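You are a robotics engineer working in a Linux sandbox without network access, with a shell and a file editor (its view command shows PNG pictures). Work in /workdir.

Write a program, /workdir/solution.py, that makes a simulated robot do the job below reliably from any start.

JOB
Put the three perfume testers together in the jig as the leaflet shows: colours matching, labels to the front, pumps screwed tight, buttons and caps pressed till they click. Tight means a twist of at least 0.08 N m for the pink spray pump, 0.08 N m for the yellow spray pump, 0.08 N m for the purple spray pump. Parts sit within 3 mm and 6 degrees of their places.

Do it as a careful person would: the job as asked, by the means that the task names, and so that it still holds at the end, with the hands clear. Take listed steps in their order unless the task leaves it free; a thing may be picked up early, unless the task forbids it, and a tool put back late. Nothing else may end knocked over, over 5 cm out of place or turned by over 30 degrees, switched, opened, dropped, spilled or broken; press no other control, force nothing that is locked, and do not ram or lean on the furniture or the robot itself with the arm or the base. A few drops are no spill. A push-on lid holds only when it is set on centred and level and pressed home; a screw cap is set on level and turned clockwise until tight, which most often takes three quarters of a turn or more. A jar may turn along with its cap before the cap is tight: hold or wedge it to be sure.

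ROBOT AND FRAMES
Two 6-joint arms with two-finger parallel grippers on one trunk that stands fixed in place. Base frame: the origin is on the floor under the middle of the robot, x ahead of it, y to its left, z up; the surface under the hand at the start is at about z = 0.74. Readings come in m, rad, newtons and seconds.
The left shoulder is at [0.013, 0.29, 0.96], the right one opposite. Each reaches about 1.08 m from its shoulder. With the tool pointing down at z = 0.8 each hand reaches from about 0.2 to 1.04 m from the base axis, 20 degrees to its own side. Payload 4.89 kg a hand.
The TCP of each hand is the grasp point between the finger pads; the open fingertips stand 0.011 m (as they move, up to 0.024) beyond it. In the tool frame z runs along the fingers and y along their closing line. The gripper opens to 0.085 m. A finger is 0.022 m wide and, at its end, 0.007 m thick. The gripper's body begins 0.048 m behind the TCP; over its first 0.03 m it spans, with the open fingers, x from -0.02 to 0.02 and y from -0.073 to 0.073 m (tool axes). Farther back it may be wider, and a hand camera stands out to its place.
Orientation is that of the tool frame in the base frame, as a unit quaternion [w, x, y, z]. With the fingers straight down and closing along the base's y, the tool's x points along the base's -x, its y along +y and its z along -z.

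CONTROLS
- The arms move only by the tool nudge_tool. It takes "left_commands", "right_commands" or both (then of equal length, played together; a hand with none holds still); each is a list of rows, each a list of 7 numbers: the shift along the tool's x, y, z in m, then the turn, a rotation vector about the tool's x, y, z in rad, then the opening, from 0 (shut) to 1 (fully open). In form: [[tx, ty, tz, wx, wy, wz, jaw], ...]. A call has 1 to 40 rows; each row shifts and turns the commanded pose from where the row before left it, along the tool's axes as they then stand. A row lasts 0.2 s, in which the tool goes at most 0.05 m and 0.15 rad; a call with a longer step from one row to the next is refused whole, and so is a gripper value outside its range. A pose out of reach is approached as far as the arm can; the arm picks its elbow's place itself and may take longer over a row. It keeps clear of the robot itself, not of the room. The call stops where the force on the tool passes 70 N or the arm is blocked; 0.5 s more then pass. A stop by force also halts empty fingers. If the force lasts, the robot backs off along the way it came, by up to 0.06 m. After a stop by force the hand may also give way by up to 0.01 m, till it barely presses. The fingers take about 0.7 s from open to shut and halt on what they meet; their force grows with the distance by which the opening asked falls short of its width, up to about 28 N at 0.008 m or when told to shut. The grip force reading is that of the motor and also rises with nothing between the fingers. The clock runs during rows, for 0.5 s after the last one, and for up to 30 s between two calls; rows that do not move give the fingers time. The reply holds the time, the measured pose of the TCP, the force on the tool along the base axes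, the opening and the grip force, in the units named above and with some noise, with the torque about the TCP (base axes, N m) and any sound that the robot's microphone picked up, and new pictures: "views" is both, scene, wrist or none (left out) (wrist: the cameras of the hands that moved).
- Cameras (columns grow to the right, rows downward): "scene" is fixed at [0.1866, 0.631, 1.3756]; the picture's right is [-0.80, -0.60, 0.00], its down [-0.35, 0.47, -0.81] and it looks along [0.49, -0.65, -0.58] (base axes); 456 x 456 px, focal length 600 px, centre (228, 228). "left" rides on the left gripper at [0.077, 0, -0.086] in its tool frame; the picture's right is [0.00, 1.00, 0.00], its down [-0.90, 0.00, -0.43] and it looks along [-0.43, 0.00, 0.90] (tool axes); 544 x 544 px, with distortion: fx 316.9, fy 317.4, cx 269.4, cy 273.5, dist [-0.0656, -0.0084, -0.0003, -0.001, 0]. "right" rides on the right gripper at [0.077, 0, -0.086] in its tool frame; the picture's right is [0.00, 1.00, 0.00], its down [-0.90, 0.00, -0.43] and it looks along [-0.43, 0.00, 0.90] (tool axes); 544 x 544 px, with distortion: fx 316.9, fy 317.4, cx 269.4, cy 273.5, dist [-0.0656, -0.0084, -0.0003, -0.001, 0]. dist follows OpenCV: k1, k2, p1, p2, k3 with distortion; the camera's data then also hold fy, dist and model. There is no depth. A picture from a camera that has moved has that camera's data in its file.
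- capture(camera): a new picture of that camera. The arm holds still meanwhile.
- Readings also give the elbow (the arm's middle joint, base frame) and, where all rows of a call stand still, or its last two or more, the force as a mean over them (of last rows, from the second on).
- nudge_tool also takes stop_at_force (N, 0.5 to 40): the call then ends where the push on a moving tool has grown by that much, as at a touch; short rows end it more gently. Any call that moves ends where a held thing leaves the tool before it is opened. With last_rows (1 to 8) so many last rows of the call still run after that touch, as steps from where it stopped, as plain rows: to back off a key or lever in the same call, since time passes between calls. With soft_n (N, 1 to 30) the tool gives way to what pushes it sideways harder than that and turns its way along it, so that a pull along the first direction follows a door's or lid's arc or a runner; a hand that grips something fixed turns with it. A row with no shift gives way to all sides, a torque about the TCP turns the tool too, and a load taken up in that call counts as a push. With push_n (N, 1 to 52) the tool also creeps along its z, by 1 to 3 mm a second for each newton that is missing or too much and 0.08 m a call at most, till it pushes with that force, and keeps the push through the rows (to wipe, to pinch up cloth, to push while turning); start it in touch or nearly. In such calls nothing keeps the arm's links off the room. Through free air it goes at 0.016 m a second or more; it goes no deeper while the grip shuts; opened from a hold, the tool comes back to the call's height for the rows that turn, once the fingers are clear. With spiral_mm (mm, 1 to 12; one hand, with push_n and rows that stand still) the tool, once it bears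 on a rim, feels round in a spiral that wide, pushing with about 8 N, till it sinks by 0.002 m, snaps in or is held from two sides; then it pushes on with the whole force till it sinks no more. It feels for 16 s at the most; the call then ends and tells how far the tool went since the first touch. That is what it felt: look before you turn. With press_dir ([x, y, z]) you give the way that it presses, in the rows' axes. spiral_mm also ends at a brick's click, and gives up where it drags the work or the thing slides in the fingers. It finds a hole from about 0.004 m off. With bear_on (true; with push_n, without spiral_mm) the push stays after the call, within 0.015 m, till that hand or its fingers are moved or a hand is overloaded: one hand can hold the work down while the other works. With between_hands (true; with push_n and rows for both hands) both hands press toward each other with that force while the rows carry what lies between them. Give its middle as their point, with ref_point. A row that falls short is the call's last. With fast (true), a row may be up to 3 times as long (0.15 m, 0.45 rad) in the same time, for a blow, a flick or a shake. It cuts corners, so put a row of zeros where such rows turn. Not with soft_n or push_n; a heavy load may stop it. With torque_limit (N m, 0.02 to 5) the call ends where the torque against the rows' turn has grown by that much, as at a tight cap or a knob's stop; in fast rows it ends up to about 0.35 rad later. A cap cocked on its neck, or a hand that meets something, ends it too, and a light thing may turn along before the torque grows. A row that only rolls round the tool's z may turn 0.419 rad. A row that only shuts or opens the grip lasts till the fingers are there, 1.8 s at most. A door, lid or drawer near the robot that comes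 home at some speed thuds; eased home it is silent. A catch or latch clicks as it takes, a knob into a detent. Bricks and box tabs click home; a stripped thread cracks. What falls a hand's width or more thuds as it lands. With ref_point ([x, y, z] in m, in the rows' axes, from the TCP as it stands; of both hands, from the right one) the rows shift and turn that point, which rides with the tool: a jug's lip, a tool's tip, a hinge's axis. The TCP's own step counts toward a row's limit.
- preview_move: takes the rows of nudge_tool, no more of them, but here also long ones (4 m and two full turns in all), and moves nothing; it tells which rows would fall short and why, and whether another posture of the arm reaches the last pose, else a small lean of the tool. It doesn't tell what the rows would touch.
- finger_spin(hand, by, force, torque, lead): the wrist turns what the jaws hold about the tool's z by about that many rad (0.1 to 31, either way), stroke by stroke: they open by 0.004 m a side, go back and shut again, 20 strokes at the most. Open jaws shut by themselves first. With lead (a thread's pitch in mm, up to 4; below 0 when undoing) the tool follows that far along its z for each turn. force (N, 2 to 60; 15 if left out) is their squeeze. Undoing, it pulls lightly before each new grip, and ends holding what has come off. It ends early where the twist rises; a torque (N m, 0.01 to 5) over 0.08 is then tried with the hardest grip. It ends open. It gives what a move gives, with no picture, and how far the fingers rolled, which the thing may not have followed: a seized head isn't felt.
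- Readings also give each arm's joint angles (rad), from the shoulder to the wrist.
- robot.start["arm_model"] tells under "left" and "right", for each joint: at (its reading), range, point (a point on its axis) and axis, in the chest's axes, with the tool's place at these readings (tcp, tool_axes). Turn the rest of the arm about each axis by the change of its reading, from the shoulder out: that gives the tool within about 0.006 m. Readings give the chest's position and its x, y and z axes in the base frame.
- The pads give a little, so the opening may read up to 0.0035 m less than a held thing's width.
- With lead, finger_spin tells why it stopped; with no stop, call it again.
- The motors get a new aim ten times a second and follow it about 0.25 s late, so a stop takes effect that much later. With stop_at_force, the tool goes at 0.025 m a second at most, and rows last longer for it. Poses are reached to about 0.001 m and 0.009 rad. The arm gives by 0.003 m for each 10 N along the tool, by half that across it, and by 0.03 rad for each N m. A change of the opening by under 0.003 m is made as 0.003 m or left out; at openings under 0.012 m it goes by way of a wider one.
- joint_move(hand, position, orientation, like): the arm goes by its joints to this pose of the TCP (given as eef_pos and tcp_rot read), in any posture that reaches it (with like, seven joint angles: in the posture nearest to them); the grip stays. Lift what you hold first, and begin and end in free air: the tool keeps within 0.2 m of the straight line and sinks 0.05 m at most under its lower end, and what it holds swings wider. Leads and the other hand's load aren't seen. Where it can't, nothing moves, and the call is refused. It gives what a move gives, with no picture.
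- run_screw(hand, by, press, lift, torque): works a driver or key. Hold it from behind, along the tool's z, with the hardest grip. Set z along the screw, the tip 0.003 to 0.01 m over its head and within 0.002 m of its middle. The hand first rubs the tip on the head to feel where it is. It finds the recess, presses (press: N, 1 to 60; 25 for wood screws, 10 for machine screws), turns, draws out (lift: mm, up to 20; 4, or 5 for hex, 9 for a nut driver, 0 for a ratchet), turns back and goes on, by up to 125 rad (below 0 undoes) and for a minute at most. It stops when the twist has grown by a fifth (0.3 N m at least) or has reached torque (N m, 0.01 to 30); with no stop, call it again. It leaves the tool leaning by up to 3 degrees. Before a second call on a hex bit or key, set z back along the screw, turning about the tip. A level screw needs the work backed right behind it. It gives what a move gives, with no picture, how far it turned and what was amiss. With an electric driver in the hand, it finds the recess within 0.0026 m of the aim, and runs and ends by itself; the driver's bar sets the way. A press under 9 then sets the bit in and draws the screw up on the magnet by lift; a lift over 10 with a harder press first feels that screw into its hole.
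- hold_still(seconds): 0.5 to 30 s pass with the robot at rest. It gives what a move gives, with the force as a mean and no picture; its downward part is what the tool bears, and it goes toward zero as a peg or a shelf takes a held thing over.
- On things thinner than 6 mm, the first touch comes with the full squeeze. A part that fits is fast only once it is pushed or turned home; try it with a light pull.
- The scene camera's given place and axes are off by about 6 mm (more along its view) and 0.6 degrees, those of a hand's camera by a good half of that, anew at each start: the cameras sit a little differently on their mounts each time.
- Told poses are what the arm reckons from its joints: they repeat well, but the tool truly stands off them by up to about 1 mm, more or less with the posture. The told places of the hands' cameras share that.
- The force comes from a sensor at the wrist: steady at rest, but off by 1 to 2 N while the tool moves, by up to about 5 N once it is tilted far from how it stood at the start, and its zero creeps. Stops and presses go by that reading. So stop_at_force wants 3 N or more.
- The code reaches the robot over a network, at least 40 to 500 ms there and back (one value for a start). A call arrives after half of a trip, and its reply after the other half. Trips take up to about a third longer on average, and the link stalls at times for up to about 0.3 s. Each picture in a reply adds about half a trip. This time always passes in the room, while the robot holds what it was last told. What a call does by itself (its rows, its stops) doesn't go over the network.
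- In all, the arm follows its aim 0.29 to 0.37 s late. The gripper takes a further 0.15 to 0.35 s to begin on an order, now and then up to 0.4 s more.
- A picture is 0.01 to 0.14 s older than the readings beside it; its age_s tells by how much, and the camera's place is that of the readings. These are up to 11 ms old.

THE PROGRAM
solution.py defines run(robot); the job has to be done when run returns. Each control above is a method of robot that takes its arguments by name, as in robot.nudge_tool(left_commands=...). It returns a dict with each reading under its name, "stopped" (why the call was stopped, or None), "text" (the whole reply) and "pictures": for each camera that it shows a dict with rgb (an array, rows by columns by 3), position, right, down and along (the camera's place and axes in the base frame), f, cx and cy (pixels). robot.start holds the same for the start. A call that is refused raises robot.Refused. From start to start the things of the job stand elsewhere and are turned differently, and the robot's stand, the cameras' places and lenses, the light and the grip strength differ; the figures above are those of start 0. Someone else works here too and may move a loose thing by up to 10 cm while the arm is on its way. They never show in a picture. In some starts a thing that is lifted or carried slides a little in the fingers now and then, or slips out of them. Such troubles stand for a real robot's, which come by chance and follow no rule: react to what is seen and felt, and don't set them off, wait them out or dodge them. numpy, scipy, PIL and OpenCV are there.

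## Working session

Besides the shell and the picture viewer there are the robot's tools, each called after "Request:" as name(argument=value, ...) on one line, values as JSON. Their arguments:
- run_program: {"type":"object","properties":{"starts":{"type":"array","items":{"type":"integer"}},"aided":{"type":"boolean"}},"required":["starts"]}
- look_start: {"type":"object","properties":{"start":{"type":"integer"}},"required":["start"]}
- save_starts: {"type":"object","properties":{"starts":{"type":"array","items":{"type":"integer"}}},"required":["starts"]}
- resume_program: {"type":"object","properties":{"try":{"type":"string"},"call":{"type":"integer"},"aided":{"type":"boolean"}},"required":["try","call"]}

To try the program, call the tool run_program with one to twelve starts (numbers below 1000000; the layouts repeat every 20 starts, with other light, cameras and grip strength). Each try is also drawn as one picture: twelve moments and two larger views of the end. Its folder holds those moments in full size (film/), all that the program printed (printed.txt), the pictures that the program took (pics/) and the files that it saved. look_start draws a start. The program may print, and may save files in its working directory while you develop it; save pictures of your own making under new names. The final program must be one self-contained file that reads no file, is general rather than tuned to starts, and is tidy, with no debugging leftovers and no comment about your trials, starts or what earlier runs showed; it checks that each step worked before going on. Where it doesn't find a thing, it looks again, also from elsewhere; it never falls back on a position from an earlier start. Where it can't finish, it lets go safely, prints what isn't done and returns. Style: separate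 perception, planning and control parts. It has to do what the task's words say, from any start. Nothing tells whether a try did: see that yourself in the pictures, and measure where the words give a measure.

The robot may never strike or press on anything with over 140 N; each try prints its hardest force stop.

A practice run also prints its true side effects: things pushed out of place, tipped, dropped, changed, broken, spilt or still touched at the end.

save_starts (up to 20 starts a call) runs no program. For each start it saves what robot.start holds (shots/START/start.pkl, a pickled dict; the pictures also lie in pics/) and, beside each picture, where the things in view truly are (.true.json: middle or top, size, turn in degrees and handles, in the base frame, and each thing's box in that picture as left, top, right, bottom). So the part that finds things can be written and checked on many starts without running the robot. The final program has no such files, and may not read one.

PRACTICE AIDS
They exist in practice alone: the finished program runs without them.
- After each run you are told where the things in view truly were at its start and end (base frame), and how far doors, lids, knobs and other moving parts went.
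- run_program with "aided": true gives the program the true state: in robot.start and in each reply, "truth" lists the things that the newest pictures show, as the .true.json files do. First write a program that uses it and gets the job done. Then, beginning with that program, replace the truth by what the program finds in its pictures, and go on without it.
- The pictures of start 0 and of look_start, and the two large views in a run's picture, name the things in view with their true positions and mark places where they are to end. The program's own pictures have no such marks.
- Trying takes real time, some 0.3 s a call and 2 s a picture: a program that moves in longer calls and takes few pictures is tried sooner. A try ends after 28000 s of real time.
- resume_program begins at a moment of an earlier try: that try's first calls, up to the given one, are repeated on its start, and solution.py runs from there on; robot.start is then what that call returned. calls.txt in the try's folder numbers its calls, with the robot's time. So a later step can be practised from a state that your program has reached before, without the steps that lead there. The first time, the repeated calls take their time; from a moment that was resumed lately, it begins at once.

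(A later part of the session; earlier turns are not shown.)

```bash
cd /workdir; cat src/00_head.py src/10_things.py src/12_world.py src/20_picture.py
```

```text
"""Assembles three perfume testers in their jig: bottles, pumps, buttons, caps.

Parts of this file: geometry, the things of the job, perception, planning,
control, and the job itself. Lengths are in metres, angles in radians.
"""
from dataclasses import dataclass, replace
from itertools import islice, product

import cv2
import numpy as np
from scipy.spatial.transform import Rotation

# ---------------------------------------------------------------------------
# Geometry
# ---------------------------------------------------------------------------

X, Y, Z = np.eye(3)
HANDS = ("left", "right")


def turn(vector):
    return Rotation.from_rotvec(vector).as_matrix()


def turn_vector(matrix):
    return Rotation.from_matrix(matrix).as_rotvec()


def norm(vectors):
    return np.linalg.norm(vectors, axis=-1)


def wrap(angle, period=2 * np.pi):
    return (angle + period / 2) % period - period / 2


def heading(vector):
    return np.arctan2(vector[..., 1], vector[..., 0])


def ramp(value, zero, one):
    return np.clip((value - zero) / (one - zero), 0.0, 1.0)


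@dataclass(frozen=True, eq=False)
class Pose:
    """A place p and axes R (as columns)."""
    p: np.ndarray
    R: np.ndarray

    def __call__(self, points):
        return points @ self.R.T + self.p

    def __matmul__(self, other):
        return Pose(self(other.p), self.R @ other.R)

    def local(self, points):
        return (points - self.p) @ self.R

    def inverse(self):
        return Pose(-self.p @ self.R, self.R.T)

    def moved(self, shift, rotation=(0.0, 0.0, 0.0)):
        """This pose, shifted and turned about its own place along the outer axes."""
        return Pose(self.p + shift, turn(rotation) @ self.R)

    def turned_about(self, pivot, rotation):
        return Pose(pivot + turn(rotation) @ (self.p - pivot), turn(rotation) @ self.R)

    @property
    def axis(self):
        return self.R[:, 2]

    @property
    def yaw(self):
        return heading(self.R[:, 0])

    @property
    def stands(self):
        return self.R[2, 2] > 0.7

    @property
    def lies(self):
        return abs(self.R[2, 2]) <= 0.7


def upright(x, y, z, yaw=0.0):
    return Pose(np.array([x, y, z]), turn(yaw * Z))


def tool_axes(yaw, pitch):
    """Fingers down and closing level; pitch swings them toward the camera's side."""
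    yaw, pitch = np.broadcast_arrays(yaw, pitch)
    ahead = np.stack([np.cos(yaw), np.sin(yaw), 0 * yaw], -1)
    c, s = np.cos(pitch)[..., None], np.sin(pitch)[..., None]
    return np.stack([s * Z - c * ahead, np.cross(Z, ahead), -s * ahead - c * Z], -1)


def pitch_for(up):
    """The tool's pitch at which a direction in its frame points up."""
    return np.arctan2(up[0], -up[2])


def tool_pose(stance):
    """A stance is the TCP's x, y and z, then the tool's yaw and pitch."""
    return Pose(np.array(stance[:3], float), tool_axes(stance[3], stance[4]))


def raised(stance, height):
    return stance + np.array([0, 0, height, 0, 0])


def box(half_x, half_y, low, high):
    return np.array([[sx * half_x, sy * half_y, z]
                     for sx in (-1, 1) for sy in (-1, 1) for z in (low, high)])


def circle(radius, z, count=36):
    angle = np.arange(count) * 2 * np.pi / count
    return np.c_[radius * np.cos(angle), radius * np.sin(angle), np.full(count, z)]


def cylinder(radius, low, high):
    return np.r_[circle(radius, low), circle(radius, high)]


def rounded_box(half, corner, low, high):
    arcs = circle(corner, 0.0, 12) @ turn(np.pi / 12 * Z).T
    ring = arcs + np.sign(arcs) * (half - corner)
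    return np.r_[ring + low * Z, ring + high * Z]


# ---------------------------------------------------------------------------
# The things of the job, and the gripper
# ---------------------------------------------------------------------------

TABLE = 0.74
NEAREST = 0.255  # the hands work no nearer to the trunk than this
COLOURS = ("pink", "yellow", "purple")  # the leaflet's order, from the robot's left


@dataclass(frozen=True, eq=False)
class Piece:
    """A convex piece of one colour, whose outline can be looked for."""
    vertices: np.ndarray
    colour: str = "own"
    veiled_by: str = None  # a colour that may cover a part of it
    edges_above: float = -1.0  # below this height, shade blurs its outline


@dataclass(frozen=True)
class Solid:
    """An upright prism to keep clear of: a rectangle grown by a radius, maybe tapering."""
    low: float
    high: float
    half_x: float = 0.0
    half_y: float = 0.0
    radius: float = 0.0
    taper: float = 0.0

    def distance(self, points):
        x, y, z = points[..., 0], points[..., 1], points[..., 2]
        x = (abs(x) - self.half_x + self.taper * z) / np.hypot(1, self.taper)
        side = self._corner(x, abs(y) - self.half_y) - self.radius
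        return self._corner(side, np.maximum(self.low - z, z - self.high))

    def corners(self):
        points = box(self.half_x + self.radius, self.half_y + self.radius, self.low, self.high)
        return points - np.sign(points) * X * self.taper * points[:, 2:]

    @staticmethod
    def _corner(a, b):
        return np.hypot(np.maximum(a, 0), np.maximum(b, 0)) + np.minimum(np.maximum(a, b), 0)


@dataclass(frozen=True, eq=False)
class Fixture:
    """A thing that is not handled. Its x axis points away from the robot."""
    name: str
    colour: str
    pieces: tuple
    solids: tuple
    plan_height: float  # the height at which it shows its ground plan best


JIG_HEIGHT, POCKET_PITCH, BLOCK_HEIGHT = 0.023, 0.07, 0.062
JIG = Fixture(
    "jig", "white", (Piece(box(0.0342, 0.1041, 0.0, JIG_HEIGHT), edges_above=JIG_HEIGHT - 1e-4),),
    (Solid(0.0, JIG_HEIGHT, 0.0346, 0.1041), Solid(0.0, 0.007, 0.011, 0.124)), 0.02)
BLOCK = Fixture(
    "pump block", "wood", (Piece(box(0.03, 0.087, 0.0, BLOCK_HEIGHT)),),
    (Solid(0.0, BLOCK_HEIGHT, 0.03, 0.087),), 0.04)
LEAFLET = Fixture(
    "leaflet", "white",
    (Piece(np.array([[x, y, z] for x, z in ((-0.0965, 0), (0, 0.265)) for y in (-0.21, 0.21)])),),
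    (Solid(0.0, 0.265, 0.0965, 0.21, 0.005, taper=0.0965 / 0.265),), 0.0)


@dataclass(frozen=True, eq=False)
class Kind:
    """A kind of part. Its z axis is its own; a label or a nozzle is on its -x side."""
    name: str
    pieces: tuple
    solids: tuple
    width: float
    grip: float  # where on its axis the pads take it
    depth: float  # how far below that the pads end
    seat: float  # height of its origin over the table in the finished tester
    entry: float  # how far above its seat it first meets the tester
    lead_in: float  # from this far above its seat, a slope guides it in
    inside: float  # it can come this near to its seat only by going in
    play: float  # how far off the axis it still goes in
    push: float  # the force, in newtons, that makes it click, if it does
    swatch: np.ndarray  # points at which it shows its colour truly
    underside: tuple = ()  # pieces that are hidden while it stands

    @property
    def height(self):
        return self.solids[0].high

    @property
    def lowest(self):
        return min(solid.low for solid in self.solids)

    def span(self, hold):
        """How far apart the pads are that hold it so."""
        return self.height if by_ends(hold) else self.width

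    def shown(self, pose):
        return self.pieces + (self.underside if pose.lies else ())

    def support(self, pose):
        """The height of what it rests on."""
        return pose.p[2] - (0.0 if pose.stands else self.width / 2 if pose.lies else self.height)


BOTTLE = Kind(
    "bottle",
    (Piece(rounded_box(0.0166, 0.004, 0.008, 0.0507), veiled_by="white"),
     Piece(cylinder(0.0085, 0.06, 0.074), "white")),
    (Solid(0.0, 0.06, 0.02, 0.02), Solid(0.06, 0.074, radius=0.0085)),
    width=0.04, grip=0.045, depth=0.015, swatch=cylinder(0.014, 0.02, 0.048),
    seat=0.008, entry=0.018, lead_in=0.0143, inside=0.0065, play=0.0007, push=0)
PUMP = Kind(
    "pump",
    (Piece(cylinder(0.0122, 0.0004, 0.0156)), Piece(cylinder(0.0019, 0.0156, 0.0258), "white")),
    (Solid(0.0, 0.016, radius=0.0125), Solid(-0.05, 0.026, radius=0.002)),
    width=0.025, grip=0.009, depth=0.0065, swatch=circle(0.007, 0.0156),
    seat=0.069, entry=0.063, lead_in=0.0, inside=0.0085, play=0.0015, push=0,
    underside=(Piece(cylinder(0.0016, -0.05, -0.012), "white"),))
BUTTON = Kind(
    "button", (Piece(cylinder(0.0074, 0.0002, 0.0133)),), (Solid(0.0, 0.014, radius=0.0075),),
    width=0.015, grip=0.008, depth=0.0055, swatch=circle(0.004, 0.012),
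    seat=0.089, entry=0.006, lead_in=0.0, inside=0.004, play=0.001, push=10)
CAP = Kind(
    "cap", (Piece(np.r_[cylinder(0.0165, 0.0007, 0.04), circle(0.015, 0.0413)]),),
    (Solid(0.0, 0.041, radius=0.0165),),
    width=0.033, grip=0.026, depth=0.012, swatch=cylinder(0.01, 0.01, 0.035),
    seat=0.069, entry=0.034, lead_in=0.0145, inside=0.009, play=0.0008, push=16)
KINDS = (BOTTLE, PUMP, BUTTON, CAP)  # the leaflet's order of steps
NOZZLE_HEIGHT = 0.0097  # on a button


@dataclass(eq=False)
class Part:
    kind: Kind
    tester: str  # the colour of the tester that it goes into
    pose: Pose = None  # where it rests, or was picked up; None while it is not found
    lost_at: np.ndarray = None  # where it last was, if it has gone astray
    oriented: bool = False  # it has been seen which end is open
    faced: bool = False  # it has been seen which side has the label or nozzle
    fitted: bool = False

    def __str__(self):
        return f"{self.kind.name} of the {self.tester} tester"

    @property
    def colour(self):
        return "white" if self.kind is BUTTON else self.tester

    @property
    def tones(self):
        """The colours that it may seem to have, in shade or where it mirrors the wood."""
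        if self.colour == "purple":
            return "purple", "pink"
        return ("yellow", "wood") if self.colour == "yellow" and self.kind is not PUMP else self.colour

    def middle(self, pose=None):
        return (pose or self.pose)(self.kind.pieces[0].vertices.mean(0))

    @property
    def disturbed(self):
        return self.lost_at is not None

    def lose(self, pose=None):
        """Gives up its pose; it is to be looked for anew, near there."""
        self.lost_at, self.pose = self.middle(pose), None
        self.oriented = self.faced = self.fitted = False


def by_ends(hold):
    """Whether a part with this pose in the tool's frame has its ends between the pads."""
    return abs(hold.axis[1]) > 0.7


def finger_reach(gap):
    """How far the fingertips stand beyond the TCP at this opening."""
    return np.interp(gap, [0.025, 0.04, 0.06, 0.085], [0.024, 0.022, 0.0185, 0.011])


def gripper_hulls(gap):
    """Convex hulls in the tool frame that cover the gripper as its camera sees it."""
    tip = finger_reach(gap)
    hulls = [np.r_[box(0.02, 0.02, -0.07, -0.055), box(0.03, 0.04, -0.09, -0.08)]]
    for side in (-Y, Y):
        face = side * gap / 2
        knuckle = box(0.019, 0.016, tip - 0.064, tip - 0.044) + face + side * 0.016
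        hulls += [box(0.011, 0.004, tip - 0.038, tip) + face + side * 0.004,
                  np.r_[box(0.009, 0.006, tip - 0.03, tip - 0.008) + face + side * 0.007, knuckle],
                  np.r_[box(0.02, 0.03, -0.09, -0.07) + side * 0.043, knuckle]]
    return hulls


class World:
    """Where the things are, as far as it has been seen."""

    def __init__(self):
        self.table = np.array([[NEAREST, -np.inf], [np.inf, np.inf]])  # its least and greatest x and y
        self.fixtures = {}
        self.parts = [Part(kind, colour) for kind in KINDS for colour in COLOURS]

    def part(self, kind, tester):
        return next(p for p in self.parts if p.kind is kind and p.tester == tester)

    def pocket(self, tester, height):
        """The pose at a height over the table on the axis of a tester's pocket."""
        across = (1 - COLOURS.index(tester)) * POCKET_PITCH
        return self.fixtures[JIG] @ upright(0.0, across, height)

    def seat(self, part):
        return self.pocket(part.tester, part.kind.seat)

    def solids(self, without=()):
        placed = list(self.fixtures.items())
        placed += [(part.kind, part.pose) for part in self.parts if part.pose and part not in without]
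        return [(solid, pose) for thing, pose in placed if thing not in without for solid in thing.solids]

    def distance(self, points, without=()):
        """How far points are from the nearest thing on the table, or from the wall behind it."""
        nearest = self.table[1, 0] - points[..., 0]
        for solid, pose in self.solids(without):
            nearest = np.minimum(nearest, solid.distance(pose.local(points)))
        return nearest

    def look_alikes(self, part):
        """The solids of the other things that show a part's colour; every part shows some white."""
        unlike = [fixture for fixture in self.fixtures if fixture.colour != part.colour]
        unlike += [other for other in self.parts if part.colour not in (other.colour, "white")]
        return self.solids(without=[part] + unlike)

    def has_room(self, part, pose):
        """Whether a loose part could rest at this pose."""
        middle = part.middle(pose)
        if min(*(middle[:2] - self.table[0]), *(self.table[1] - middle[:2])) < 0.015:
            return False
        if part.kind.support(pose) > TABLE + BLOCK_HEIGHT / 2:
            over_block = self.fixtures[BLOCK].local(middle) * (X + Y)
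            if BLOCK.solids[0].distance(over_block) > 0.005:
                return False
        return self.distance(middle, without=(part,)) > 0.2 * part.kind.width


# ---------------------------------------------------------------------------
# Perception: pictures and the fit of shapes to them
# ---------------------------------------------------------------------------

def likeness(colour, rgb):
    """How well pixels show a colour, 0 to 1; the table is (1, 1, 1) in rgb."""
    if isinstance(colour, tuple):
        return np.minimum(sum(likeness(tone, rgb) for tone in colour), 1.0)
    log = np.log(rgb)
    red, blue, light = log[..., 0] - log[..., 1], log[..., 2] - log[..., 1], log.mean(-1)
    tint, hue, warmth = np.hypot(red, blue), np.degrees(np.arctan2(blue, red)), red - blue
    if colour == "table":
        return ramp(tint, 0.2, 0.12) * ramp(warmth + 0.15 * np.maximum(light, 0), 0.14, 0.08)
    if colour == "white":
        return (ramp(warmth + 0.15 * light, 0.08, 0.16) * ramp(tint, 0.4, 0.3)
                * ramp(red + blue, 0.2, 0.1) * ramp(light, -0.8, -0.5))
    if colour == "wood":
        return ramp(tint, 0.3, 0.4) * ramp(blue, -0.85, -0.7) * ramp(hue, -35, -45)
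    if colour == "yellow":
        return ramp(blue, -0.45, -0.7) * ramp(hue, -55, -65)
    if colour == "pink":
        return ramp(tint, 0.25, 0.4) * ramp(hue, -35, -25) * ramp(hue, 35, 25)
    return ramp(tint, 0.12, 0.25) * ramp(hue, 25, 35) * ramp(hue, 110, 90)


def told_pose(shot):
    u, _, vt = np.linalg.svd(np.array([shot["right"], shot["down"], shot["along"]]).T)
    return Pose(np.array(shot["position"], float), u @ vt)


class Camera:
    """A hand's camera: its told place on the tool, its true seat there, its colour cast."""

    def __init__(self):
        self.mount, self._mounts = None, []
        self.seat = Pose(np.zeros(3), np.eye(3))
        self.table_tint = None
        self.calibrated = False

    def learn_mount(self, tool, shot):
        mount = tool.inverse() @ told_pose(shot)
        self._mounts.append(np.r_[mount.p, turn_vector(mount.R)])
        middle = np.median(self._mounts, axis=0)
        self.mount = Pose(middle[:3], turn(middle[3:]))


class Picture:
    """One picture of a hand's camera, with colours relative to the table's."""

    def __init__(self, shot, camera, gap):
        self.camera, self.gap, self.told = camera, gap, told_pose(shot)
        self.tool = self.told @ camera.mount.inverse()
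        self.focal = np.array([shot["f"], shot.get("fy", shot["f"])])
        self.middle = np.array([shot["cx"], shot["cy"]])
        self.dist = np.array(shot.get("dist", np.zeros(5)), float)
        self.rgb = self._balanced(shot["rgb"])
        self.refresh()

    def _balanced(self, rgb):
        rgb = cv2.GaussianBlur(rgb.astype(np.float32) + 8, (0, 0), 0.6)
        some = rgb[:2 * len(rgb) // 3:4, ::4].reshape(-1, 3)
        if self.camera.table_tint is None:
            self.camera.table_tint = np.median(some / some[:, 1:2], axis=0)
        some = some / self.camera.table_tint
        table = np.ptp(np.log(some), axis=1) < 0.1
        level = np.median(some[table if table.sum() > 200 else slice(None), 1])
        return rgb / (self.camera.table_tint * level)

    def refresh(self):
        """Takes on the camera's seat as it is now known, and masks the gripper."""
        self.eye = self.told @ self.camera.seat
        mask = np.zeros(self.rgb.shape[:2], np.uint8)
        for hull in gripper_hulls(self.gap):
            cv2.fillConvexPoly(mask, self.silhouette(self.tool(hull)), 1)
        margin = np.ones((3, 3) if self.camera.calibrated else (21, 21))
        self.clear = 1.0 - cv2.dilate(mask, margin).astype(np.float32)

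    def project(self, points):
        local = self.eye.local(points)
        flat = local[..., :2] / np.maximum(local[..., 2:], 0.005)
        x, y = flat[..., 0], flat[..., 1]
        r2 = np.minimum(x * x + y * y, 2.5)
        k1, k2, p1, p2, _ = self.dist
        skew = np.stack([2 * p1 * x * y + p2 * (r2 + 2 * x * x),
                         p1 * (r2 + 2 * y * y) + 2 * p2 * x * y], -1)
        bent = flat * (1 + k1 * r2 + k2 * r2 * r2)[..., None] + skew * (r2 < 2.5)[..., None]
        return bent * self.focal + self.middle

    def silhouette(self, vertices):
        return cv2.convexHull(self.project(vertices).astype(np.int32))

    def at_height(self, pixel, z):
        """The point at height z that a pixel shows."""
        matrix = np.eye(3)
        matrix[[0, 1], [0, 1]], matrix[:2, 2] = self.focal, self.middle
        flat = cv2.undistortPoints(np.array([[pixel]], float), matrix, self.dist)[0, 0]
        ray = self.eye.R @ np.append(flat, 1.0)
        return self.eye.p + ray * (z - self.eye.p[2]) / min(ray[2], -1e-3)

    def sample(self, pixels):
        """Colours at these pixels, and whether the camera has a clear view there."""
        grid = np.clip(pixels, -50, 5000).astype(np.float32).reshape(len(pixels), -1, 2)
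        rgb = cv2.remap(self.rgb, grid, None, cv2.INTER_LINEAR, borderMode=cv2.BORDER_REPLICATE)
        clear = cv2.remap(self.clear, grid, None, cv2.INTER_LINEAR) > 0.99
        return rgb.reshape(pixels.shape[:-1] + (3,)), clear.reshape(pixels.shape[:-1])
```

```bash
cd /workdir; cat src/22_fit.py src/24_find.py
```

```text
@dataclass
class Edges:
    """Points on a piece's outline, and how far outward the picture shows an edge."""
    picture: Picture
    points: np.ndarray
    normals: np.ndarray
    offsets: np.ndarray
    seen: np.ndarray
    found: np.ndarray
    merged: np.ndarray  # the same colour goes on outside the outline

    def rates(self, shifts, rotations, pivot):
        """Pixels that the found points go outward for one unit of each motion."""
        points = self.points[self.found, None]
        steps = shifts + np.cross(rotations, points - pivot)
        flow = self.picture.project(points + 0.01 * steps) - self.picture.project(points)
        return 100 * (flow * self.normals[self.found, None]).sum(-1)


def outline(picture, vertices):
    """Evenly spread points on the outline of a convex body, with outward normals."""
    pixels = picture.project(vertices)
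    first = cv2.convexHull(pixels.astype(np.float32), returnPoints=False)[:, 0]
    second = np.roll(first, -1)
    sides = pixels[second] - pixels[first]
    lengths = norm(sides) + 1e-9
    ends = np.cumsum(lengths)
    count = int(np.clip(ends[-1] / 3, 16, 160))
    along = (np.arange(count) + 0.5) * ends[-1] / count
    i = np.searchsorted(ends, along)
    share = ((ends[i] - along) / lengths[i])[:, None]
    points = vertices[first[i]] * share + vertices[second[i]] * (1 - share)
    return points, np.c_[sides[i, 1], -sides[i, 0]] / lengths[i, None]


def find_edges(picture, piece, colour, pose, reach):
    """Looks across a piece's outline, up to reach pixels, for where its colour ends."""
    points, normals = outline(picture, pose(piece.vertices))
    across = np.arange(-reach - 3.0, reach + 3.1, 0.5)
    rgb, clear = picture.sample(picture.project(points)[:, None] + normals[:, None] * across[:, None])

    def beside(values, first):
        count = len(across) - 12
        return sum(values[:, first + k:first + k + count] for k in range(3)) / 3

    own = likeness(colour if piece.colour == "own" else piece.colour, rgb)
    step = beside(own, 0) - beside(own, 10)
    usable = beside(clear * 1.0, 0) + beside(clear * 1.0, 10) > 1.9
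    if piece.veiled_by:
        usable &= beside(likeness(piece.veiled_by, rgb) * (rgb.mean(-1) > 1.05), 10) < 0.5
    hue = rgb - 0.7 * rgb.mean(-1, keepdims=True)
    slope = norm(hue[:, 4:] - hue[:, :-4])
    nearness = np.exp(-0.5 * (across[6:-6] / reach) ** 2)
    best = (usable * ramp(step, 0.1, 0.5) * slope[:, 4:-4] * nearness).argmax(1)
    rows = np.arange(len(points))
    around = slope[rows[:, None], best[:, None] + 4 + np.arange(-2, 3)]
    around = np.maximum(around - 0.7 * around.max(1, keepdims=True), 0.0) + 1e-9
    offsets = across[best + 6] + around @ np.arange(-1.0, 1.1, 0.5) / around.sum(1)
    seen = usable[:, usable.shape[1] // 2] & (pose.local(points)[:, 2] > piece.edges_above)
    found = seen & usable[rows, best] & (step[rows, best] > 0.3)
    return Edges(picture, points, normals, offsets, seen, found, seen & ~found & (own.mean(1) > 0.8))


def robust_step(rates, offsets, so_far, reach):
    """The motion that brings outlines onto edges, held back by a unit prior."""
    step = np.zeros(len(so_far))
    for scale in np.maximum(reach * np.array([1.0, 0.5, 0.3, 0.2]), 0.5):
        weighted = rates.T / (1 + ((offsets - rates @ step) / scale) ** 2)
        step = np.linalg.solve(weighted @ rates + np.eye(len(step)), weighted @ offsets - so_far)
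    return step


def motions(shifts=(), rotations=()):
    """The ways a thing may move in a fit, each as large as is to be expected."""
    none = np.zeros(3)
    return (np.array([*shifts, *[none for _ in rotations]]),
            np.array([*[none for _ in shifts], *rotations]))


ON_TABLE = motions([0.01 * X, 0.01 * Y], [0.3 * Z])


def fit(pictures, pieces, colour, pose, freedom=ON_TABLE, reaches=(8, 5, 3, 2), pivot=None):
    """Moves a pose until the pieces' outlines lie on the edges in the pictures."""
    shifts, rotations = freedom
    pivot = pose.p if pivot is None else pivot
    start, amounts = pose, np.zeros(len(shifts))
    for reach in reaches:
        edges = [find_edges(picture, piece, colour, pose, reach)
                 for picture in pictures for piece in pieces]
        rates = np.concatenate([e.rates(shifts, rotations, pivot + amounts @ shifts) for e in edges])
        amounts = amounts + robust_step(
            rates, np.concatenate([e.offsets[e.found] for e in edges]), amounts, reach)
        pose = start.turned_about(pivot, amounts @ rotations).moved(amounts @ shifts)
    return pose


def agreement(pictures, pieces, colour, pose, within=1.5, lenient=False):
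    """How much of the outlines is in view, in pictures, and the share of it on edges.

    If lenient, stretches in front of a like colour count as out of view.
    """
    seen, met = np.zeros((2, len(pieces)))
    for picture in pictures:
        for i, piece in enumerate(pieces):
            edges = find_edges(picture, piece, colour, pose, 3)
            if np.ptp(picture.project(edges.points), axis=0).max() > 12:
                seen[i] += edges.seen.mean() - lenient * edges.merged.mean()
                met[i] += (edges.found & (abs(edges.offsets) < within)).mean()
    return seen.max(), met.sum() / max(seen.sum(), 1e-9)


def calibrate(camera, pictures, jig):
    """Finds a camera's true seat, and the jig, from pictures at several wrist rolls."""
    seat_shifts, seat_rotations = motions(0.003 * np.eye(3), 0.005 * np.eye(3))
    jig_shifts, jig_rotations = ON_TABLE
    start, amounts = jig, np.zeros(9)
    for reach in (14, 8, 4, 2, 2):
        rates, offsets = [], []
        for picture in pictures:
            edges, eye = find_edges(picture, JIG.pieces[0], JIG.colour, jig, reach), picture.eye
            rates.append(np.c_[edges.rates(jig_shifts, jig_rotations, jig.p),
                               -edges.rates(seat_shifts @ eye.R.T, seat_rotations @ eye.R.T, eye.p)])
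            offsets.append(edges.offsets[edges.found])
        amounts = amounts + robust_step(np.concatenate(rates), np.concatenate(offsets), amounts, reach)
        jig = start.moved(amounts[:3] @ jig_shifts, amounts[:3] @ jig_rotations)
        camera.seat = Pose(amounts[3:] @ seat_shifts, turn(amounts[3:] @ seat_rotations))
        for picture in pictures:
            picture.refresh()
    return jig


# ---------------------------------------------------------------------------
# Perception: finding the things
# ---------------------------------------------------------------------------

CELL = 0.005
GRID = np.stack(np.mgrid[0.3:1.4:CELL, -0.85:0.85:CELL], -1)


def plan_view(pictures, colour, height):
    """How well each place of the grid, at a height over the table, shows a colour: mean and best."""
    total, views, best = np.zeros((3,) + GRID.shape[:2], np.float32)
    points = np.dstack([GRID, np.full(total.shape, TABLE + height)])
    for picture in pictures:
        rgb, clear = picture.sample(picture.project(points))
        shown = clear * likeness(colour, rgb)
        total, views, best = total + shown, views + clear, np.maximum(best, shown)
    return (total / np.maximum(views, 1)).astype(np.float32), best.astype(np.float32)


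def find_table(pictures):
    """The least and greatest x and y of the table's top."""
    bare = plan_view(pictures, "table", 0.0)[1] > 0.5
    top = GRID[cv2.morphologyEx(bare.astype(np.uint8), cv2.MORPH_OPEN, np.ones((15, 15))) > 0]
    return np.array([[NEAREST, top[:, 1].min()], top.max(0)])


def find_fixture(pictures, fixture):
    """The pose of a fixture, by its ground plan with bare table around it, or None."""
    plan = fixture.solids[0]
    bare = plan_view(pictures, "table", fixture.plan_height)[1]
    own = plan_view(pictures, fixture.colour, fixture.plan_height)[0] - bare
    span = int(np.hypot(plan.half_x, plan.half_y) / CELL) + 5
    offsets = np.stack(np.mgrid[-span:span + 1, -span:span + 1], -1) * CELL
    best, pose = -np.inf, None
    for yaw in np.radians(np.arange(-88, 90, 4)):
        outside = (abs(offsets @ turn(yaw * Z)[:2, :2]) - (plan.half_x, plan.half_y)).max(-1)
        inner, ring = outside < 0, (outside > 0) & (outside < 0.02)
        score = (cv2.filter2D(own, -1, inner / inner.sum(), borderType=cv2.BORDER_CONSTANT)
                 + cv2.filter2D(bare, -1, ring / ring.sum(), borderType=cv2.BORDER_CONSTANT))
        if score.max() > best:
            best, pose = score.max(), upright(*GRID.reshape(-1, 2)[score.argmax()], TABLE, yaw)
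    pose = fit(pictures, fixture.pieces, fixture.colour, pose, reaches=(14, 8, 5, 3))
    _, met = agreement(pictures, fixture.pieces, fixture.colour, pose, within=3)
    return pose if best > 1.0 and met > 0.4 else None


def blobs(picture, part, world):
    """The middles and areas, in pixels, of patches of a part's colour that aren't other things."""
    mask = ((likeness(part.colour, picture.rgb) > 0.5) * picture.clear).astype(np.uint8)
    for solid, pose in world.look_alikes(part):
        cv2.fillConvexPoly(mask, picture.silhouette(pose(solid.corners())), 0)
    mask = cv2.morphologyEx(mask, cv2.MORPH_OPEN, np.ones((4, 4)))
    mask = cv2.morphologyEx(mask, cv2.MORPH_CLOSE, np.ones((3, 3)))
    _, _, stats, middles = cv2.connectedComponentsWithStats(mask)
    return zip(middles[1:], stats[1:, cv2.CC_STAT_AREA])


def ways_to_rest(kind, upset):
    """Poses, at the base's axis, in which a part may be found; more of them if it may be upset."""
    yaws, level = np.arange(12) * np.pi / 6, TABLE + (BLOCK_HEIGHT if kind is PUMP else 0.0)
    ways = [upright(0, 0, level, yaw) for yaw in yaws[:3 if kind is BOTTLE else 1]]
    if upset or kind is CAP:
        ways += [Pose((support + kind.width / 2) * Z, turn(yaw * Z) @ turn(np.pi / 2 * Y))
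                 for yaw in yaws[:6 if kind in (BUTTON, CAP) else 12] for support in {TABLE, level}]
    return ways


def in_view(pictures, point, part, world):
    """The pictures in which neither the gripper nor another thing hides a point of a part."""
    sights = np.linspace(point, np.reshape([picture.eye.p for picture in pictures], (-1, 3)), 80)
    free = world.distance(sights, without=(part,)).min(0) > 0
    return [picture for picture, is_free in zip(pictures, free)
            if is_free and picture.sample(picture.project(point[None]))[1][0]]


def has_colour(pictures, part, pose):
    """Whether what is at a pose has the part's colour rather than another tester's."""
    samples = [picture.sample(picture.project(pose(part.kind.swatch))) for picture in pictures]
    rgb = np.concatenate([rgb[clear] for rgb, clear in samples])
    others = tuple(colour for colour in COLOURS if colour != part.colour)
    return (likeness(part.tones, rgb).sum() > 0.18 * len(rgb)
            and likeness(part.colour, rgb).sum() >= likeness(others, rgb).sum())


def guesses(picture, part, world, upset):
    """Rough poses at which a part would account for a patch of its colour."""
    for pixel, area in blobs(picture, part, world):
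        for way, rest in enumerate(ways_to_rest(part.kind, upset)):
            pose = rest.moved(picture.at_height(pixel, part.middle(rest)[2]) - part.middle(rest))
            expected = cv2.contourArea(picture.silhouette(pose(part.kind.pieces[0].vertices)))
            if 0.3 < area / (expected + 1) < 2.2 and world.has_room(part, pose):
                yield way, pose


def find_part(pictures, part, world, upset=True):
    """The pose at which the pictures best show such a part lying loose, or None."""
    best, found, tried = 0.0, None, []
    for picture in pictures:
        for way, pose in guesses(picture, part, world, upset):
            middle, pieces = part.middle(pose), part.kind.shown(pose)
            if any(w == way and norm(m - middle) < 0.005 for w, m in tried):
                continue
            views = in_view(pictures, middle, part, world)
            if picture not in views:
                continue
            pose = fit([picture], pieces, part.tones, pose, reaches=(9, 5, 3), pivot=middle)
            if agreement([picture], pieces, part.tones, pose)[1] < 0.4:
                continue
            tried.append((way, middle))
            pose = fit(views, pieces, part.tones, pose, reaches=(4, 3, 2), pivot=middle)
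            seen, met = agreement(views, pieces, part.tones, pose)
            score = (met + agreement(views, pieces, part.tones, pose, within=0.7)[1]) * seen / (seen + 0.1)
            if (score > best and met > 0.45 and seen > 0.5
                    and world.has_room(part, pose) and has_colour(views, part, pose)):
                best, found = score, pose
    return found


def face_views(pictures, world, part, points, normal, least):
    """The colours at points of a flat face, and how squarely it is seen, by picture."""
    middle = points.mean(0)
    for picture in in_view(pictures, middle, part, world):
        sight = picture.eye.p - middle
        squareness = sight @ normal / norm(sight)
        rgb, clear = picture.sample(picture.project(points))
        if squareness > least and clear.mean() > 0.8:
            yield rgb[clear], squareness / norm(sight)


def label_signs(pictures, world, part):
    """For each side of a bottle, from 1 for a label to -1 for none; 0 if it isn't seen."""
    patch = np.stack(np.mgrid[-0.02:-0.02:1j, -0.01:0.01:9j, 0.024:0.036:7j], -1).reshape(-1, 3)
    signs = []
    for quarter in range(4):
        side = Pose(part.pose.p, part.pose.R @ turn(quarter * np.pi / 2 * Z))
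        total, weights = 0.0, 0.5
        for rgb, weight in face_views(pictures, world, part, side(patch), -side.R[:, 0], 0.35):
            liquid = np.maximum(likeness(part.colour, rgb), likeness("wood", rgb))
            total += weight * (likeness("white", rgb) - liquid).mean()
            weights += weight
        signs.append(total / weights)
    return np.array(signs)


def turned_to_label(pose, signs):
    """A bottle's pose with its label on the -x side, or None if the signs leave doubt."""
    best, second = np.sort(signs)[:-3:-1]
    if second < 0.15 and best > 0.35 or second < -0.35 and best > -0.15:
        return Pose(pose.p, pose.R @ turn(signs.argmax() * np.pi / 2 * Z))
    return None


def turned_to_nozzle(picture, pose, sweep):
    """A button's pose with its nozzle on the -x side; None if that isn't within a sweep of the view."""
    angles = heading(pose.local(picture.eye.p)) + np.linspace(-sweep, sweep, 61)
    ring = BUTTON.width / 2 * np.c_[np.cos(angles), np.sin(angles), 0 * angles]
    heights = NOZZLE_HEIGHT + np.array([-0.0035, 0.0, 0.003])
    rgb, clear = picture.sample(picture.project(pose(ring + heights[:, None, None] * Z)))
    below, level, above = np.log(rgb.mean(-1))
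    dark = (np.minimum(below, above) - level) * clear.all(0)
    if dark.max() < 0.3 or max(dark[[0, -1]]) > 0.8 * dark.max():
        return None
    spot = np.maximum(dark - dark.max() / 2, 0) * (abs(angles - angles[dark.argmax()]) < 0.3)
    return Pose(pose.p, pose.R @ turn((np.average(angles, weights=spot) - np.pi) * Z))


def end_relief(pictures, world, part, pose):
    """How unevenly lit the end at a part's origin looks, as a hollow does; None if unseen."""
    points = np.concatenate([circle(share * part.kind.width, 0.0, 16) for share in (0.05, 0.2, 0.3, 0.42)])
    views = list(face_views(pictures, world, part, pose(points), -pose.axis, 0.42))
    if not views:
        return None
    rgb, _ = max(views, key=lambda view: view[1])
    return np.subtract(*np.percentile(np.log(rgb.mean(-1)), (88, 12)))


def end_over_end(part, pose):
    """The pose of a cap or button that fills the same space the other way round."""
    return Pose(pose(part.kind.height * Z), pose.R @ turn(np.pi * X))


def track(pictures, part, pose, reaches=(8, 5, 3, 2)):
    """A resting part's pose, fitted from near it, or None if the pictures don't show it there."""
    pieces = part.kind.shown(pose)
    pose = fit(pictures, pieces, part.tones, pose, reaches=reaches, pivot=part.middle(pose))
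    seen, met = agreement(pictures, pieces, part.tones, pose, within=2, lenient=True)
    return pose if seen > 0.15 and met > 0.45 and has_colour(pictures, part, pose) else None


def moved_to(pictures, part, world):
    """The new pose of a loose part that the pictures show away from its place, or None."""
    views = in_view(pictures, part.middle(), part, world)
    if not views or track(views, part, part.pose):
        return None
    pose = find_part(pictures, part, world)
    return pose if pose and 0.01 < norm(part.middle(pose) - part.middle()) < 0.13 else None


def as_gripped(picture, part, hold):
    """A part's pose in the tool's frame once the fingers have shut, which may drag it along."""
    pose = picture.tool @ hold
    freedom = motions([0.001 * picture.tool.R[:, 1], 0.002 * pose.axis])
    pose = fit([picture], part.kind.shown(pose), part.tones, pose, freedom, (6, 3, 2))
    return picture.tool.inverse() @ pose


def in_hand(picture, part, hold):
    """A held part's pose in the tool's frame, and whether it has slid or swung on the pads.

    One view hardly tells a slide from a swing, so the simpler account has the benefit of the doubt.
    """
    pose, (x, y, z) = picture.tool @ hold, picture.tool.R.T
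    pieces, pads = part.kind.shown(pose), pose(part.kind.grip * Z)

    def best_fit(starts, freedom, reaches=(6, 3, 2)):
        poses = [fit([picture], pieces, part.tones, start, freedom, reaches, pads) for start in starts]
        seen, met = np.transpose([agreement([picture], pieces, part.tones, p, lenient=True) for p in poses])
        scores = met * seen / (seen + 0.05)
        return scores.max(), poses[scores.argmax()]

    score, steady = best_fit([pose], motions([0.001 * y], [0.01 * pose.axis]), (3, 2))
    sunk = best_fit([steady.moved(-share * part.kind.height * Z) for share in np.arange(-0.1, 0.35, 0.1)],
                    motions([0.0005 * x, 0.001 * y, 0.004 * Z], [0.015 * y]))
    swung = best_fit([steady.moved(shift * z) for shift in (0.0, -0.004, 0.004)]
                     + [steady.turned_about(pads, swing * y) for swing in 0.15 * np.r_[-4:0, 1:5]],
                     motions([0.0015 * x, 0.001 * y, 0.004 * z], [0.1 * y]))
    moved_score, moved = sunk if sunk[0] > 0.8 * swung[0] else swung
    slid = moved_score > 0.42 and score < 0.57 * moved_score
    pose = moved if slid else steady
    if part.kind is BUTTON and part.faced:
        pose = turned_to_nozzle(picture, pose, 0.7) or pose
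    return picture.tool.inverse() @ pose, slid


def seat_seen(picture, part, world):
    """Where a part has to go: between where the jig puts it and where its base is seen."""
    seat = world.seat(part)
    if part.kind is BOTTLE:
        return seat
    base = world.part(KINDS[KINDS.index(part.kind) - 1], part.tester)
    seen = track([picture], base, base.pose, (5, 3, 2))
    if seen is None or norm((seen.p - seat.p)[:2]) > 0.004:
        return seat
    return seat.moved((seen.p - seat.p) * (X + Y) / 2)
```

```bash
cd /workdir; cat src/30_plan.py
```

```text
# ---------------------------------------------------------------------------
# Planning
# ---------------------------------------------------------------------------

SIDE = {"left": 1.0, "right": -1.0}
ARM_BASE = np.array([0.06, 0.42, 0.96])  # the left arm's; the right one's is opposite
UPPER_ARM, FOREARM, WRIST_ASIDE, WRIST_LINK, HAND_LENGTH = 0.425, 0.392, 0.134, 0.1, 0.242
MAX_STRETCH, MAX_ROLL, MAX_LEAN = 0.803, 2.95, 1.05
CAMERA_MOUNT = np.array([0.077, 0.0, -0.086])
PARKED_ARM = Solid(1.0, 1.6, 0.32, 0.15)  # the room that it takes up, about this middle:
PARKED_MIDDLE = {hand: np.array([0.21, 0.53 * SIDE[hand], 0.0]) for hand in HANDS}
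OTHER = {"left": "right", "right": "left"}
PAD = 0.022  # a finger's width
OPEN = 0.085
RELEASE = 0.012  # how much wider than a part the fingers open to let it go
HOVER = 0.05  # height over a grasp from which the part is looked at
SIGHTING = 0.055  # height over the first touch from which the tester is looked at
CARRY = 0.073  # height over the table that clears a loose part wherever it stands
YAWS = np.arange(-12, 12) * np.pi / 12
PITCHES = (0.0, -0.22, 0.22, -0.44, 0.44, 0.6, 0.7, 0.79, 0.88, 0.97)


def bearing(hand, wrist):
    """The heading of the plane in which the arm bends to put its wrist there."""
    offset = wrist - ARM_BASE * (1, SIDE[hand], 1)
    return heading(offset) + np.arcsin(np.clip(SIDE[hand] * WRIST_ASIDE / norm(offset[..., :2]), -1, 1))


def unwound(hand, stances):
    """The same stances, with their yaws within the wrist's one turn."""
    stances = np.array(stances, float)
    wrist = stances[..., :3] - HAND_LENGTH * tool_axes(stances[..., 3], stances[..., 4])[..., 2]
    plane = bearing(hand, wrist)
    stances[..., 3] = plane + wrap(stances[..., 3] - plane)
    return stances


def posture(hand, stances):
    """Whether the arm reaches the stances, how far it stretches, and points of its links."""
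    axes = tool_axes(stances[..., 3], stances[..., 4])
    wrist = stances[..., :3] - HAND_LENGTH * axes[..., 2]
    plane = bearing(hand, wrist)
    normal = np.stack([-np.sin(plane), np.cos(plane), 0 * plane], -1)
    link = np.cross(axes[..., 2], normal)
    link /= norm(link)[..., None]
    roll = np.arctan2((axes[..., 1] * -link).sum(-1), (axes[..., 0] * -link).sum(-1))
    roll += 2 * np.pi * np.round((stances[..., 3] - plane - roll) / (2 * np.pi))
    joint = wrist - WRIST_LINK * link
    span = joint + SIDE[hand] * WRIST_ASIDE * normal - ARM_BASE * (1, SIDE[hand], 1)
    stretch = norm(span)[..., None]
    near = (FOREARM ** 2 - UPPER_ARM ** 2 + stretch ** 2) / (2 * stretch)
    bend = np.sqrt(np.maximum(FOREARM ** 2 - near ** 2, 0))
    forearm = (bend * np.cross(span, normal) - near * span) / stretch
    forearm_end = joint + SIDE[hand] * 0.127 * normal
    points = [wrist, joint, forearm_end] + [forearm_end + share * forearm for share in (0.25, 0.5)]
    reached = (stretch[..., 0] < MAX_STRETCH) & (stretch[..., 0] > 0.22) & (abs(roll) < MAX_ROLL)
    return reached, stretch[..., 0], np.stack(points, -2)


def hand_spheres(gap):
    """Rows of x, y, z and radius in the tool frame: the fingertips', and all the others."""
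    tip, face = finger_reach(gap), gap / 2
    tips, rest = [], [(0, 0, -0.1, 0.05), (0, 0, -0.16, 0.068), (0.083, 0, -0.098, 0.036)]
    for side in (-1, 1):
        tips += [(x, side * (face + 0.004), tip - back, 0.0045)
                 for x in (-0.007, 0, 0.007) for back in (0.004, 0.013, 0.024)]
        rest += [(0, side * (face + 0.007), tip - 0.028, 0.009),
                 (0, side * (face + 0.012), tip - 0.046, 0.013),
                 (0, side * (face + 0.026), tip - 0.056, 0.012),
                 (0, side * 0.05, -0.075, 0.026)]
    return np.array(tips), np.array(rest)


def taps(kind, count, phase):
    """Errors of aim to try, the least first: rows of ahead, aside and turn."""
    k = np.arange(count)
    radius, angle = 0.8 * kind.play * np.sqrt(k + np.sign(k)), phase + 2.4 * (k - 1)
    return np.c_[1.25 * radius * np.cos(angle), 0.8 * radius * np.sin(angle),
                 0.015 * np.sin(1.7 * k) * ramp(k, 2, 8)]


def cheapest_first(options):
    """Those of the pairs of a cost and an option that can be had, in order."""
    return sorted((pair for pair in options if np.isfinite(pair[0])), key=lambda pair: pair[0])


def can_go_on(part, pose):
    """Whether a part may go to its tester from a pose; a bottle's label is read upright."""
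    return pose.stands or pose.lies and part.kind is not BOTTLE


@dataclass
class Grasp:
    hand: str
    stance: np.ndarray
    opening: float
    direct: bool = True  # the part needn't be set down on its way


class Planner:
    """Chooses grasps, looks and routes that the arms reach and that touch nothing."""

    def __init__(self, world):
        self.world = world
        self.tried = []  # parts with grasps of them; another attempt is better made another way

    def clearance(self, hand, stances, gap, without=(), load=None, floor=0.0):
        """The least free space round the arm and its load; -1 where it doesn't reach."""
        reached, _, links = posture(hand, stances)
        tips, rest = hand_spheres(gap)
        carried = np.zeros((0, 4)) if load is None else np.c_[load, np.zeros(len(load))]
        spheres = np.r_[tips, rest, carried]
        axes = tool_axes(stances[..., 3], stances[..., 4])
        points = np.concatenate(
            [stances[..., None, :3] + spheres[:, :3] @ np.swapaxes(axes, -1, -2), links], -2)
        radii = np.r_[spheres[:, 3], np.full(links.shape[-2], 0.075)]
        free = np.full(reached.shape, -1.0)
        points = points[reached]
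        over_table = (points[..., 2] - TABLE - floor - radii)[..., len(tips):]
        nearest = np.minimum(self.world.distance(points, without),
                             PARKED_ARM.distance(points - PARKED_MIDDLE[OTHER[hand]]))
        free[reached] = np.minimum((nearest - radii).min(-1), over_table.min(-1) + 0.003)
        return free

    def effort(self, hand, stances, gap, without, rise):
        """The cost of coming straight down to stances; infinite where that can't be done."""
        column = np.stack([raised(stances, share * rise) for share in (0.0, 0.25, 0.5, 1.0)])
        free = self.clearance(hand, column, gap, without).min(0)
        stretch = posture(hand, stances)[1]
        roll = abs(stances[..., 3] - bearing(hand, stances[..., :3]))
        lean = abs(stances[..., 4])
        cost = (2 * ramp(free, 0.014, 0.002) + ramp(stretch, 0.75, MAX_STRETCH) + 0.08 * roll
                + ramp(roll, 2.6, MAX_ROLL) + 0.4 * ramp(lean, 0.1, 0.2) + 1.5 * lean ** 2)
        return np.where((free > 0.002) & (lean < MAX_LEAN), cost, np.inf)

    def routes(self, hand, start, goal, gap, without=(), load=None):
        """Rows of stances that lead up, across and down from start to goal, the best first."""
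        levels = (0.0, 0.84, 0.87, 0.9, 0.93, 0.96, 1.0, 1.06)
        paths = []
        for first in sorted({max(start[2], level) for level in levels}):
            for last in sorted({max(goal[2], level) for level in levels}):
                a, b = raised(start, first - start[2]), raised(goal, last - goal[2])
                inward = (a + b) / 2
                inward[[0, 2]] = min(inward[0], 0.6), max(first, last)
                paths += [np.array([start, a, b, goal]), np.array([start, a, inward, b, goal])]
        paths.sort(key=lambda path: norm(np.diff(path[:, :3], axis=0)).sum() + 0.01 * len(path))
        for margin, floor in ((0.022, CARRY), (0.022, 0.0), (0.008, 0.0)):
            for path in paths:
                across = np.concatenate([np.linspace(a, b, 20) for a, b in zip(path[1:-2], path[2:-1])])
                if self.clearance(hand, across, gap, without, load, floor).min() > margin:
                    yield path[1:]

    @staticmethod
    def side_stances(part, pose, yaw, pitch):
        """Stances that put the pads' ends, or their leading corners, deep round a part."""
        kind = part.kind
        corner = PAD / 2 * np.clip(pitch / 0.7, -1, 1)
        along, depth = np.full(np.shape(pitch), kind.grip), kind.depth
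        if pose.lies:  # when it is stood up, the pads' other corners mustn't reach far below it
            along, depth = np.maximum(along, 2 * abs(corner) * np.cos(pitch) - 0.003), 0.012
        grip = pose(along[..., None] * Z)
        dip = (PAD / 2 - abs(corner)) * abs(np.sin(pitch))
        depth = np.minimum(depth, grip[..., 2] - kind.support(pose) - 0.0025 - dip)
        axes = tool_axes(yaw, pitch)
        pad_end = finger_reach(kind.width) * axes[..., 2] - corner[..., None] * axes[..., 0]
        return np.concatenate([grip - depth[..., None] * Z - pad_end, np.stack([yaw, pitch], -1)], -1)

    @staticmethod
    def end_stances(part, pose, yaw, pitch):
        """Stances that put the pads on the ends of a lying part, above its stem or neck."""
        kind = part.kind
        aside = 0.006 * np.sign(pitch)  # the fingers keep off what they lean away from
        dip = (PAD / 2 + abs(aside)) * abs(np.sin(pitch))
        stem = kind.solids[1].radius + 0.002 if kind.solids[1:] else -0.005
        above = np.maximum(stem, dip + 0.0025 - kind.width / 2)
        axes = tool_axes(yaw, pitch)
        pad_end = finger_reach(kind.height) * axes[..., 2] + aside[..., None] * axes[..., 0]
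        grip = pose(kind.height / 2 * Z) + above[..., None] * Z
        return np.concatenate([grip - pad_end, np.stack([yaw, pitch], -1)], -1)

    def grasps(self, part, pose):
        """Sets of stances that take a part, by hold and by yaw, each with its span and a cost."""
        kind = part.kind
        if not pose.lies and not (kind is BOTTLE and pose.stands):  # it is round from above
            yield self.side_stances(part, pose, *np.meshgrid(YAWS, PITCHES)), kind.width, 0.0
            return
        yaws = heading(pose.axis) + YAWS[::12] if pose.lies else pose.yaw + YAWS[::6]
        yield self.side_stances(part, pose, *np.meshgrid(yaws, PITCHES)).reshape(-1, 1, 5), kind.width, 0.0
        if pose.lies:
            stances = self.end_stances(part, pose, *np.meshgrid(yaws + np.pi / 2, PITCHES[:5]))
            yield stances.reshape(-1, 1, 5), kind.height, 4.0

    @staticmethod
    def stances_for(hand, hold, place, yaws, pitch):
        """Stances that put a held part's origin at a place."""
        yaws = np.atleast_1d(yaws)
        tcp = place - tool_axes(yaws, pitch) @ hold.p
        return unwound(hand, np.c_[tcp, yaws, np.full(len(yaws), wrap(pitch))])

    def seatings(self, hand, part, hold, seat, yaws):
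        """Stances that put a held part at a seat; a label or nozzle leaves only one."""
        if part.faced:
            yaws = seat.yaw + heading(hold.R[1]) - np.pi / 2
        return self.stances_for(hand, hold, seat.p, yaws, pitch_for(hold.axis))

    def fitting(self, hand, part, hold):
        """The cost and stance of the best way to put a held part on its tester."""
        if by_ends(hold):
            return np.inf, None
        stances = self.seatings(hand, part, hold, self.world.seat(part), YAWS)
        tester = [p for p in self.world.parts if p is part or (p.fitted and p.tester == part.tester)]
        cost = self.effort(hand, stances, part.kind.width + RELEASE, tester, part.kind.entry + SIGHTING)
        return cost.min(), stances[cost.argmin()]

    @staticmethod
    def standing_up(hand, part, hold):
        """What it costs to stand a held part up somewhere on the table."""
        lean = abs(pitch_for(hold.axis))
        return (4 + lean if lean < MAX_LEAN and not by_ends(hold) else np.inf), None

    def dislike(self, part, hand, stances):
        """What speaks against grasps: the other hand's side, a nozzle out of view, earlier attempts."""
        cost = ramp(SIDE[hand] * stances[..., 1], 0.15, -0.15)
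        if part.kind is BUTTON and part.faced:
            cost += 1.5 * ramp(abs(wrap(stances[..., 3] - part.pose.yaw)), 0.1, 0.7)
        for other, grasp in self.tried:
            if other is part and grasp.hand == hand:
                apart = stances - grasp.stance
                cost += (norm(apart[..., 3:]) < 0.4) * (0.7 + (norm(apart[..., :3]) < 0.03))
        return cost

    def pickings(self, part, pose):
        """The best grasp for each way to hold a part, with its cost, the cheapest first."""
        on_block = part.kind.support(pose) > TABLE + BLOCK_HEIGHT / 2
        without, options = (part, BLOCK) if on_block else (part,), []
        for (stances, span, extra), hand in product(self.grasps(part, pose), HANDS):
            stances, openings = unwound(hand, stances), span + np.array([0.02, 0.009])
            costs = np.stack([self.effort(hand, stances, opening, without, HOVER) + narrow
                              for narrow, opening in enumerate(openings)], -1)
            for alike, cost in zip(stances, costs + extra + self.dislike(part, hand, stances)[..., None]):
                yaw, narrow = np.unravel_index(cost.argmin(), cost.shape)
                options.append((cost.min(), Grasp(hand, alike[yaw], openings[narrow])))
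        return cheapest_first(options)

    def best_grasp(self, part, pose, onward, limit=np.inf):
        """The cost and grasp of the cheapest way to pick a part up and go onward with it."""
        best = None
        for cost, grasp in self.pickings(part, pose):
            if cost >= limit:
                break
            cost += onward(grasp.hand, part, tool_pose(grasp.stance).inverse() @ pose)[0]
            if cost < limit:
                limit, best = cost, grasp
        return limit, best

    def rests(self, hand, part, hold):
        """Costs and stances of setting a held part down: the best for each way up and yaw."""
        kind, near, span, options = part.kind, part.pose.p, part.kind.span(hold), []
        spots = np.stack(np.mgrid[0.46:0.8:0.06, -0.36:0.43:0.06, TABLE:TABLE:1j], -1).reshape(-1, 3)
        room = self.world.distance(spots + 0.015 * Z, (part,))
        costs = norm(spots - near) + norm(spots - (0.6, 0.2 * SIDE[hand], TABLE)) + ramp(room, 0.11, 0.05)
        spots = spots[np.argsort(costs)[:6]]
        lying, pitch = spots + kind.width / 2 * Z, pitch_for(hold.axis)
        if by_ends(hold):  # each way is places for its origin, the tool's pitch, and what that costs
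            ways = [(lying, pitch_for(hold.R @ part.pose.R[2]), 2.0)]
        else:
            ways = [(spots, pitch, 0.0)] if kind is not PUMP else []
            if kind is PUMP and part.pose.stands:  # it stands only in the hole that it came from
                ways.append(([near], pitch, 0.0))
            if kind is not BOTTLE or part.pose.lies:
                ways += [(lying, pitch + lean, 2.0) for lean in (-np.pi / 2, np.pi / 2)]
            if kind in (BUTTON, CAP):
                ways.append((spots + kind.height * Z, pitch + np.pi, 3.0))
        for places, pitch, extra in ways:
            stances = np.stack([self.stances_for(hand, hold, p, YAWS[::2], pitch) for p in places], 1)
            tips = finger_reach(span) * np.cos(pitch) + PAD / 2 * abs(np.sin(pitch))
            stances[..., 2] = np.maximum(stances[..., 2], TABLE + 0.002 + tips)
            costs = self.effort(hand, stances, span + RELEASE, (part,), HOVER)
            pointing_away = tool_axes(stances[..., 3], pitch)[..., 0, :] @ hold.axis  # eases the next grasp
            costs += extra - pointing_away + norm(stances[..., :3] - near)
            options += [(cost.min(), alike[cost.argmin()]) for alike, cost in zip(stances, costs)]
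        return cheapest_first(options)

    def way_station(self, hand, part, hold):
        """The cost and stance of setting a held part down, if possible where it can go on from."""
        rests = self.rests(hand, part, hold)
        for cost, stance in rests[:12]:
            pose = tool_pose(stance) @ hold
            next_step = self.fitting if can_go_on(part, pose) else self.standing_up
            onward, grasp = self.best_grasp(part, pose, next_step)
            if grasp:
                return cost + onward, stance
        return (rests[0][0] + 15, rests[0][1]) if rests else (np.inf, None)

    def grasp(self, part):
        """A grasp that takes a part to its tester, or else to a better place on the table."""
        cost, direct = np.inf, None
        if can_go_on(part, part.pose) and (part.faced or part.kind is not BOTTLE):
            cost, direct = self.best_grasp(part, part.pose, self.fitting)
        _, detour = self.best_grasp(part, part.pose, self.way_station, cost - 2)
        return replace(detour, direct=False) if detour else direct

    def adjusted(self, grasp, part):
        """The stance of the same grasp, on the part as it has now been seen."""
        yaw, pitch = grasp.stance[3:]
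        if part.pose.lies or part.kind is BOTTLE:
            yaw += wrap((heading(part.pose.axis) if part.pose.lies else part.pose.yaw) - yaw, np.pi / 2)
        hold = tool_pose(grasp.stance).inverse() @ part.pose
        return (self.end_stances if by_ends(hold) else self.side_stances)(part, part.pose, yaw, pitch)

    def look(self, point, side, slant, part=None):
        """A hand and stance whose camera sees a point, of a part, from a side and at a slant."""
        options = np.array([(side + turned, distance, 2 * abs(turned) + 5 * distance)
                            for turned in (0, -0.3, 0.3, -0.6, 0.6) for distance in (0.24, 0.29, 0.35)])
        sides, distance, cost = options.T
        eyes = point - distance[:, None] * tool_axes(sides, slant)[..., 2]
        cost += 3 * ramp(self.world.distance(np.linspace(point, eyes, 40), (part,)).min(0), 0.008, 0.0)
        tcp = eyes - tool_axes(sides + np.pi, 0.0) @ CAMERA_MOUNT
        views = []
        for hand in HANDS:
            stances = unwound(hand, np.c_[tcp, sides + np.pi, 0 * sides])
            total = np.where(self.clearance(hand, stances, OPEN) > 0.025,
                             cost + 2 * ramp(SIDE[hand] * point[1], 0.1, -0.2), np.inf)
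            views.append((total.min(), (hand, stances[total.argmin()])))
        return next((view for _, view in cheapest_first(views)), None)
```

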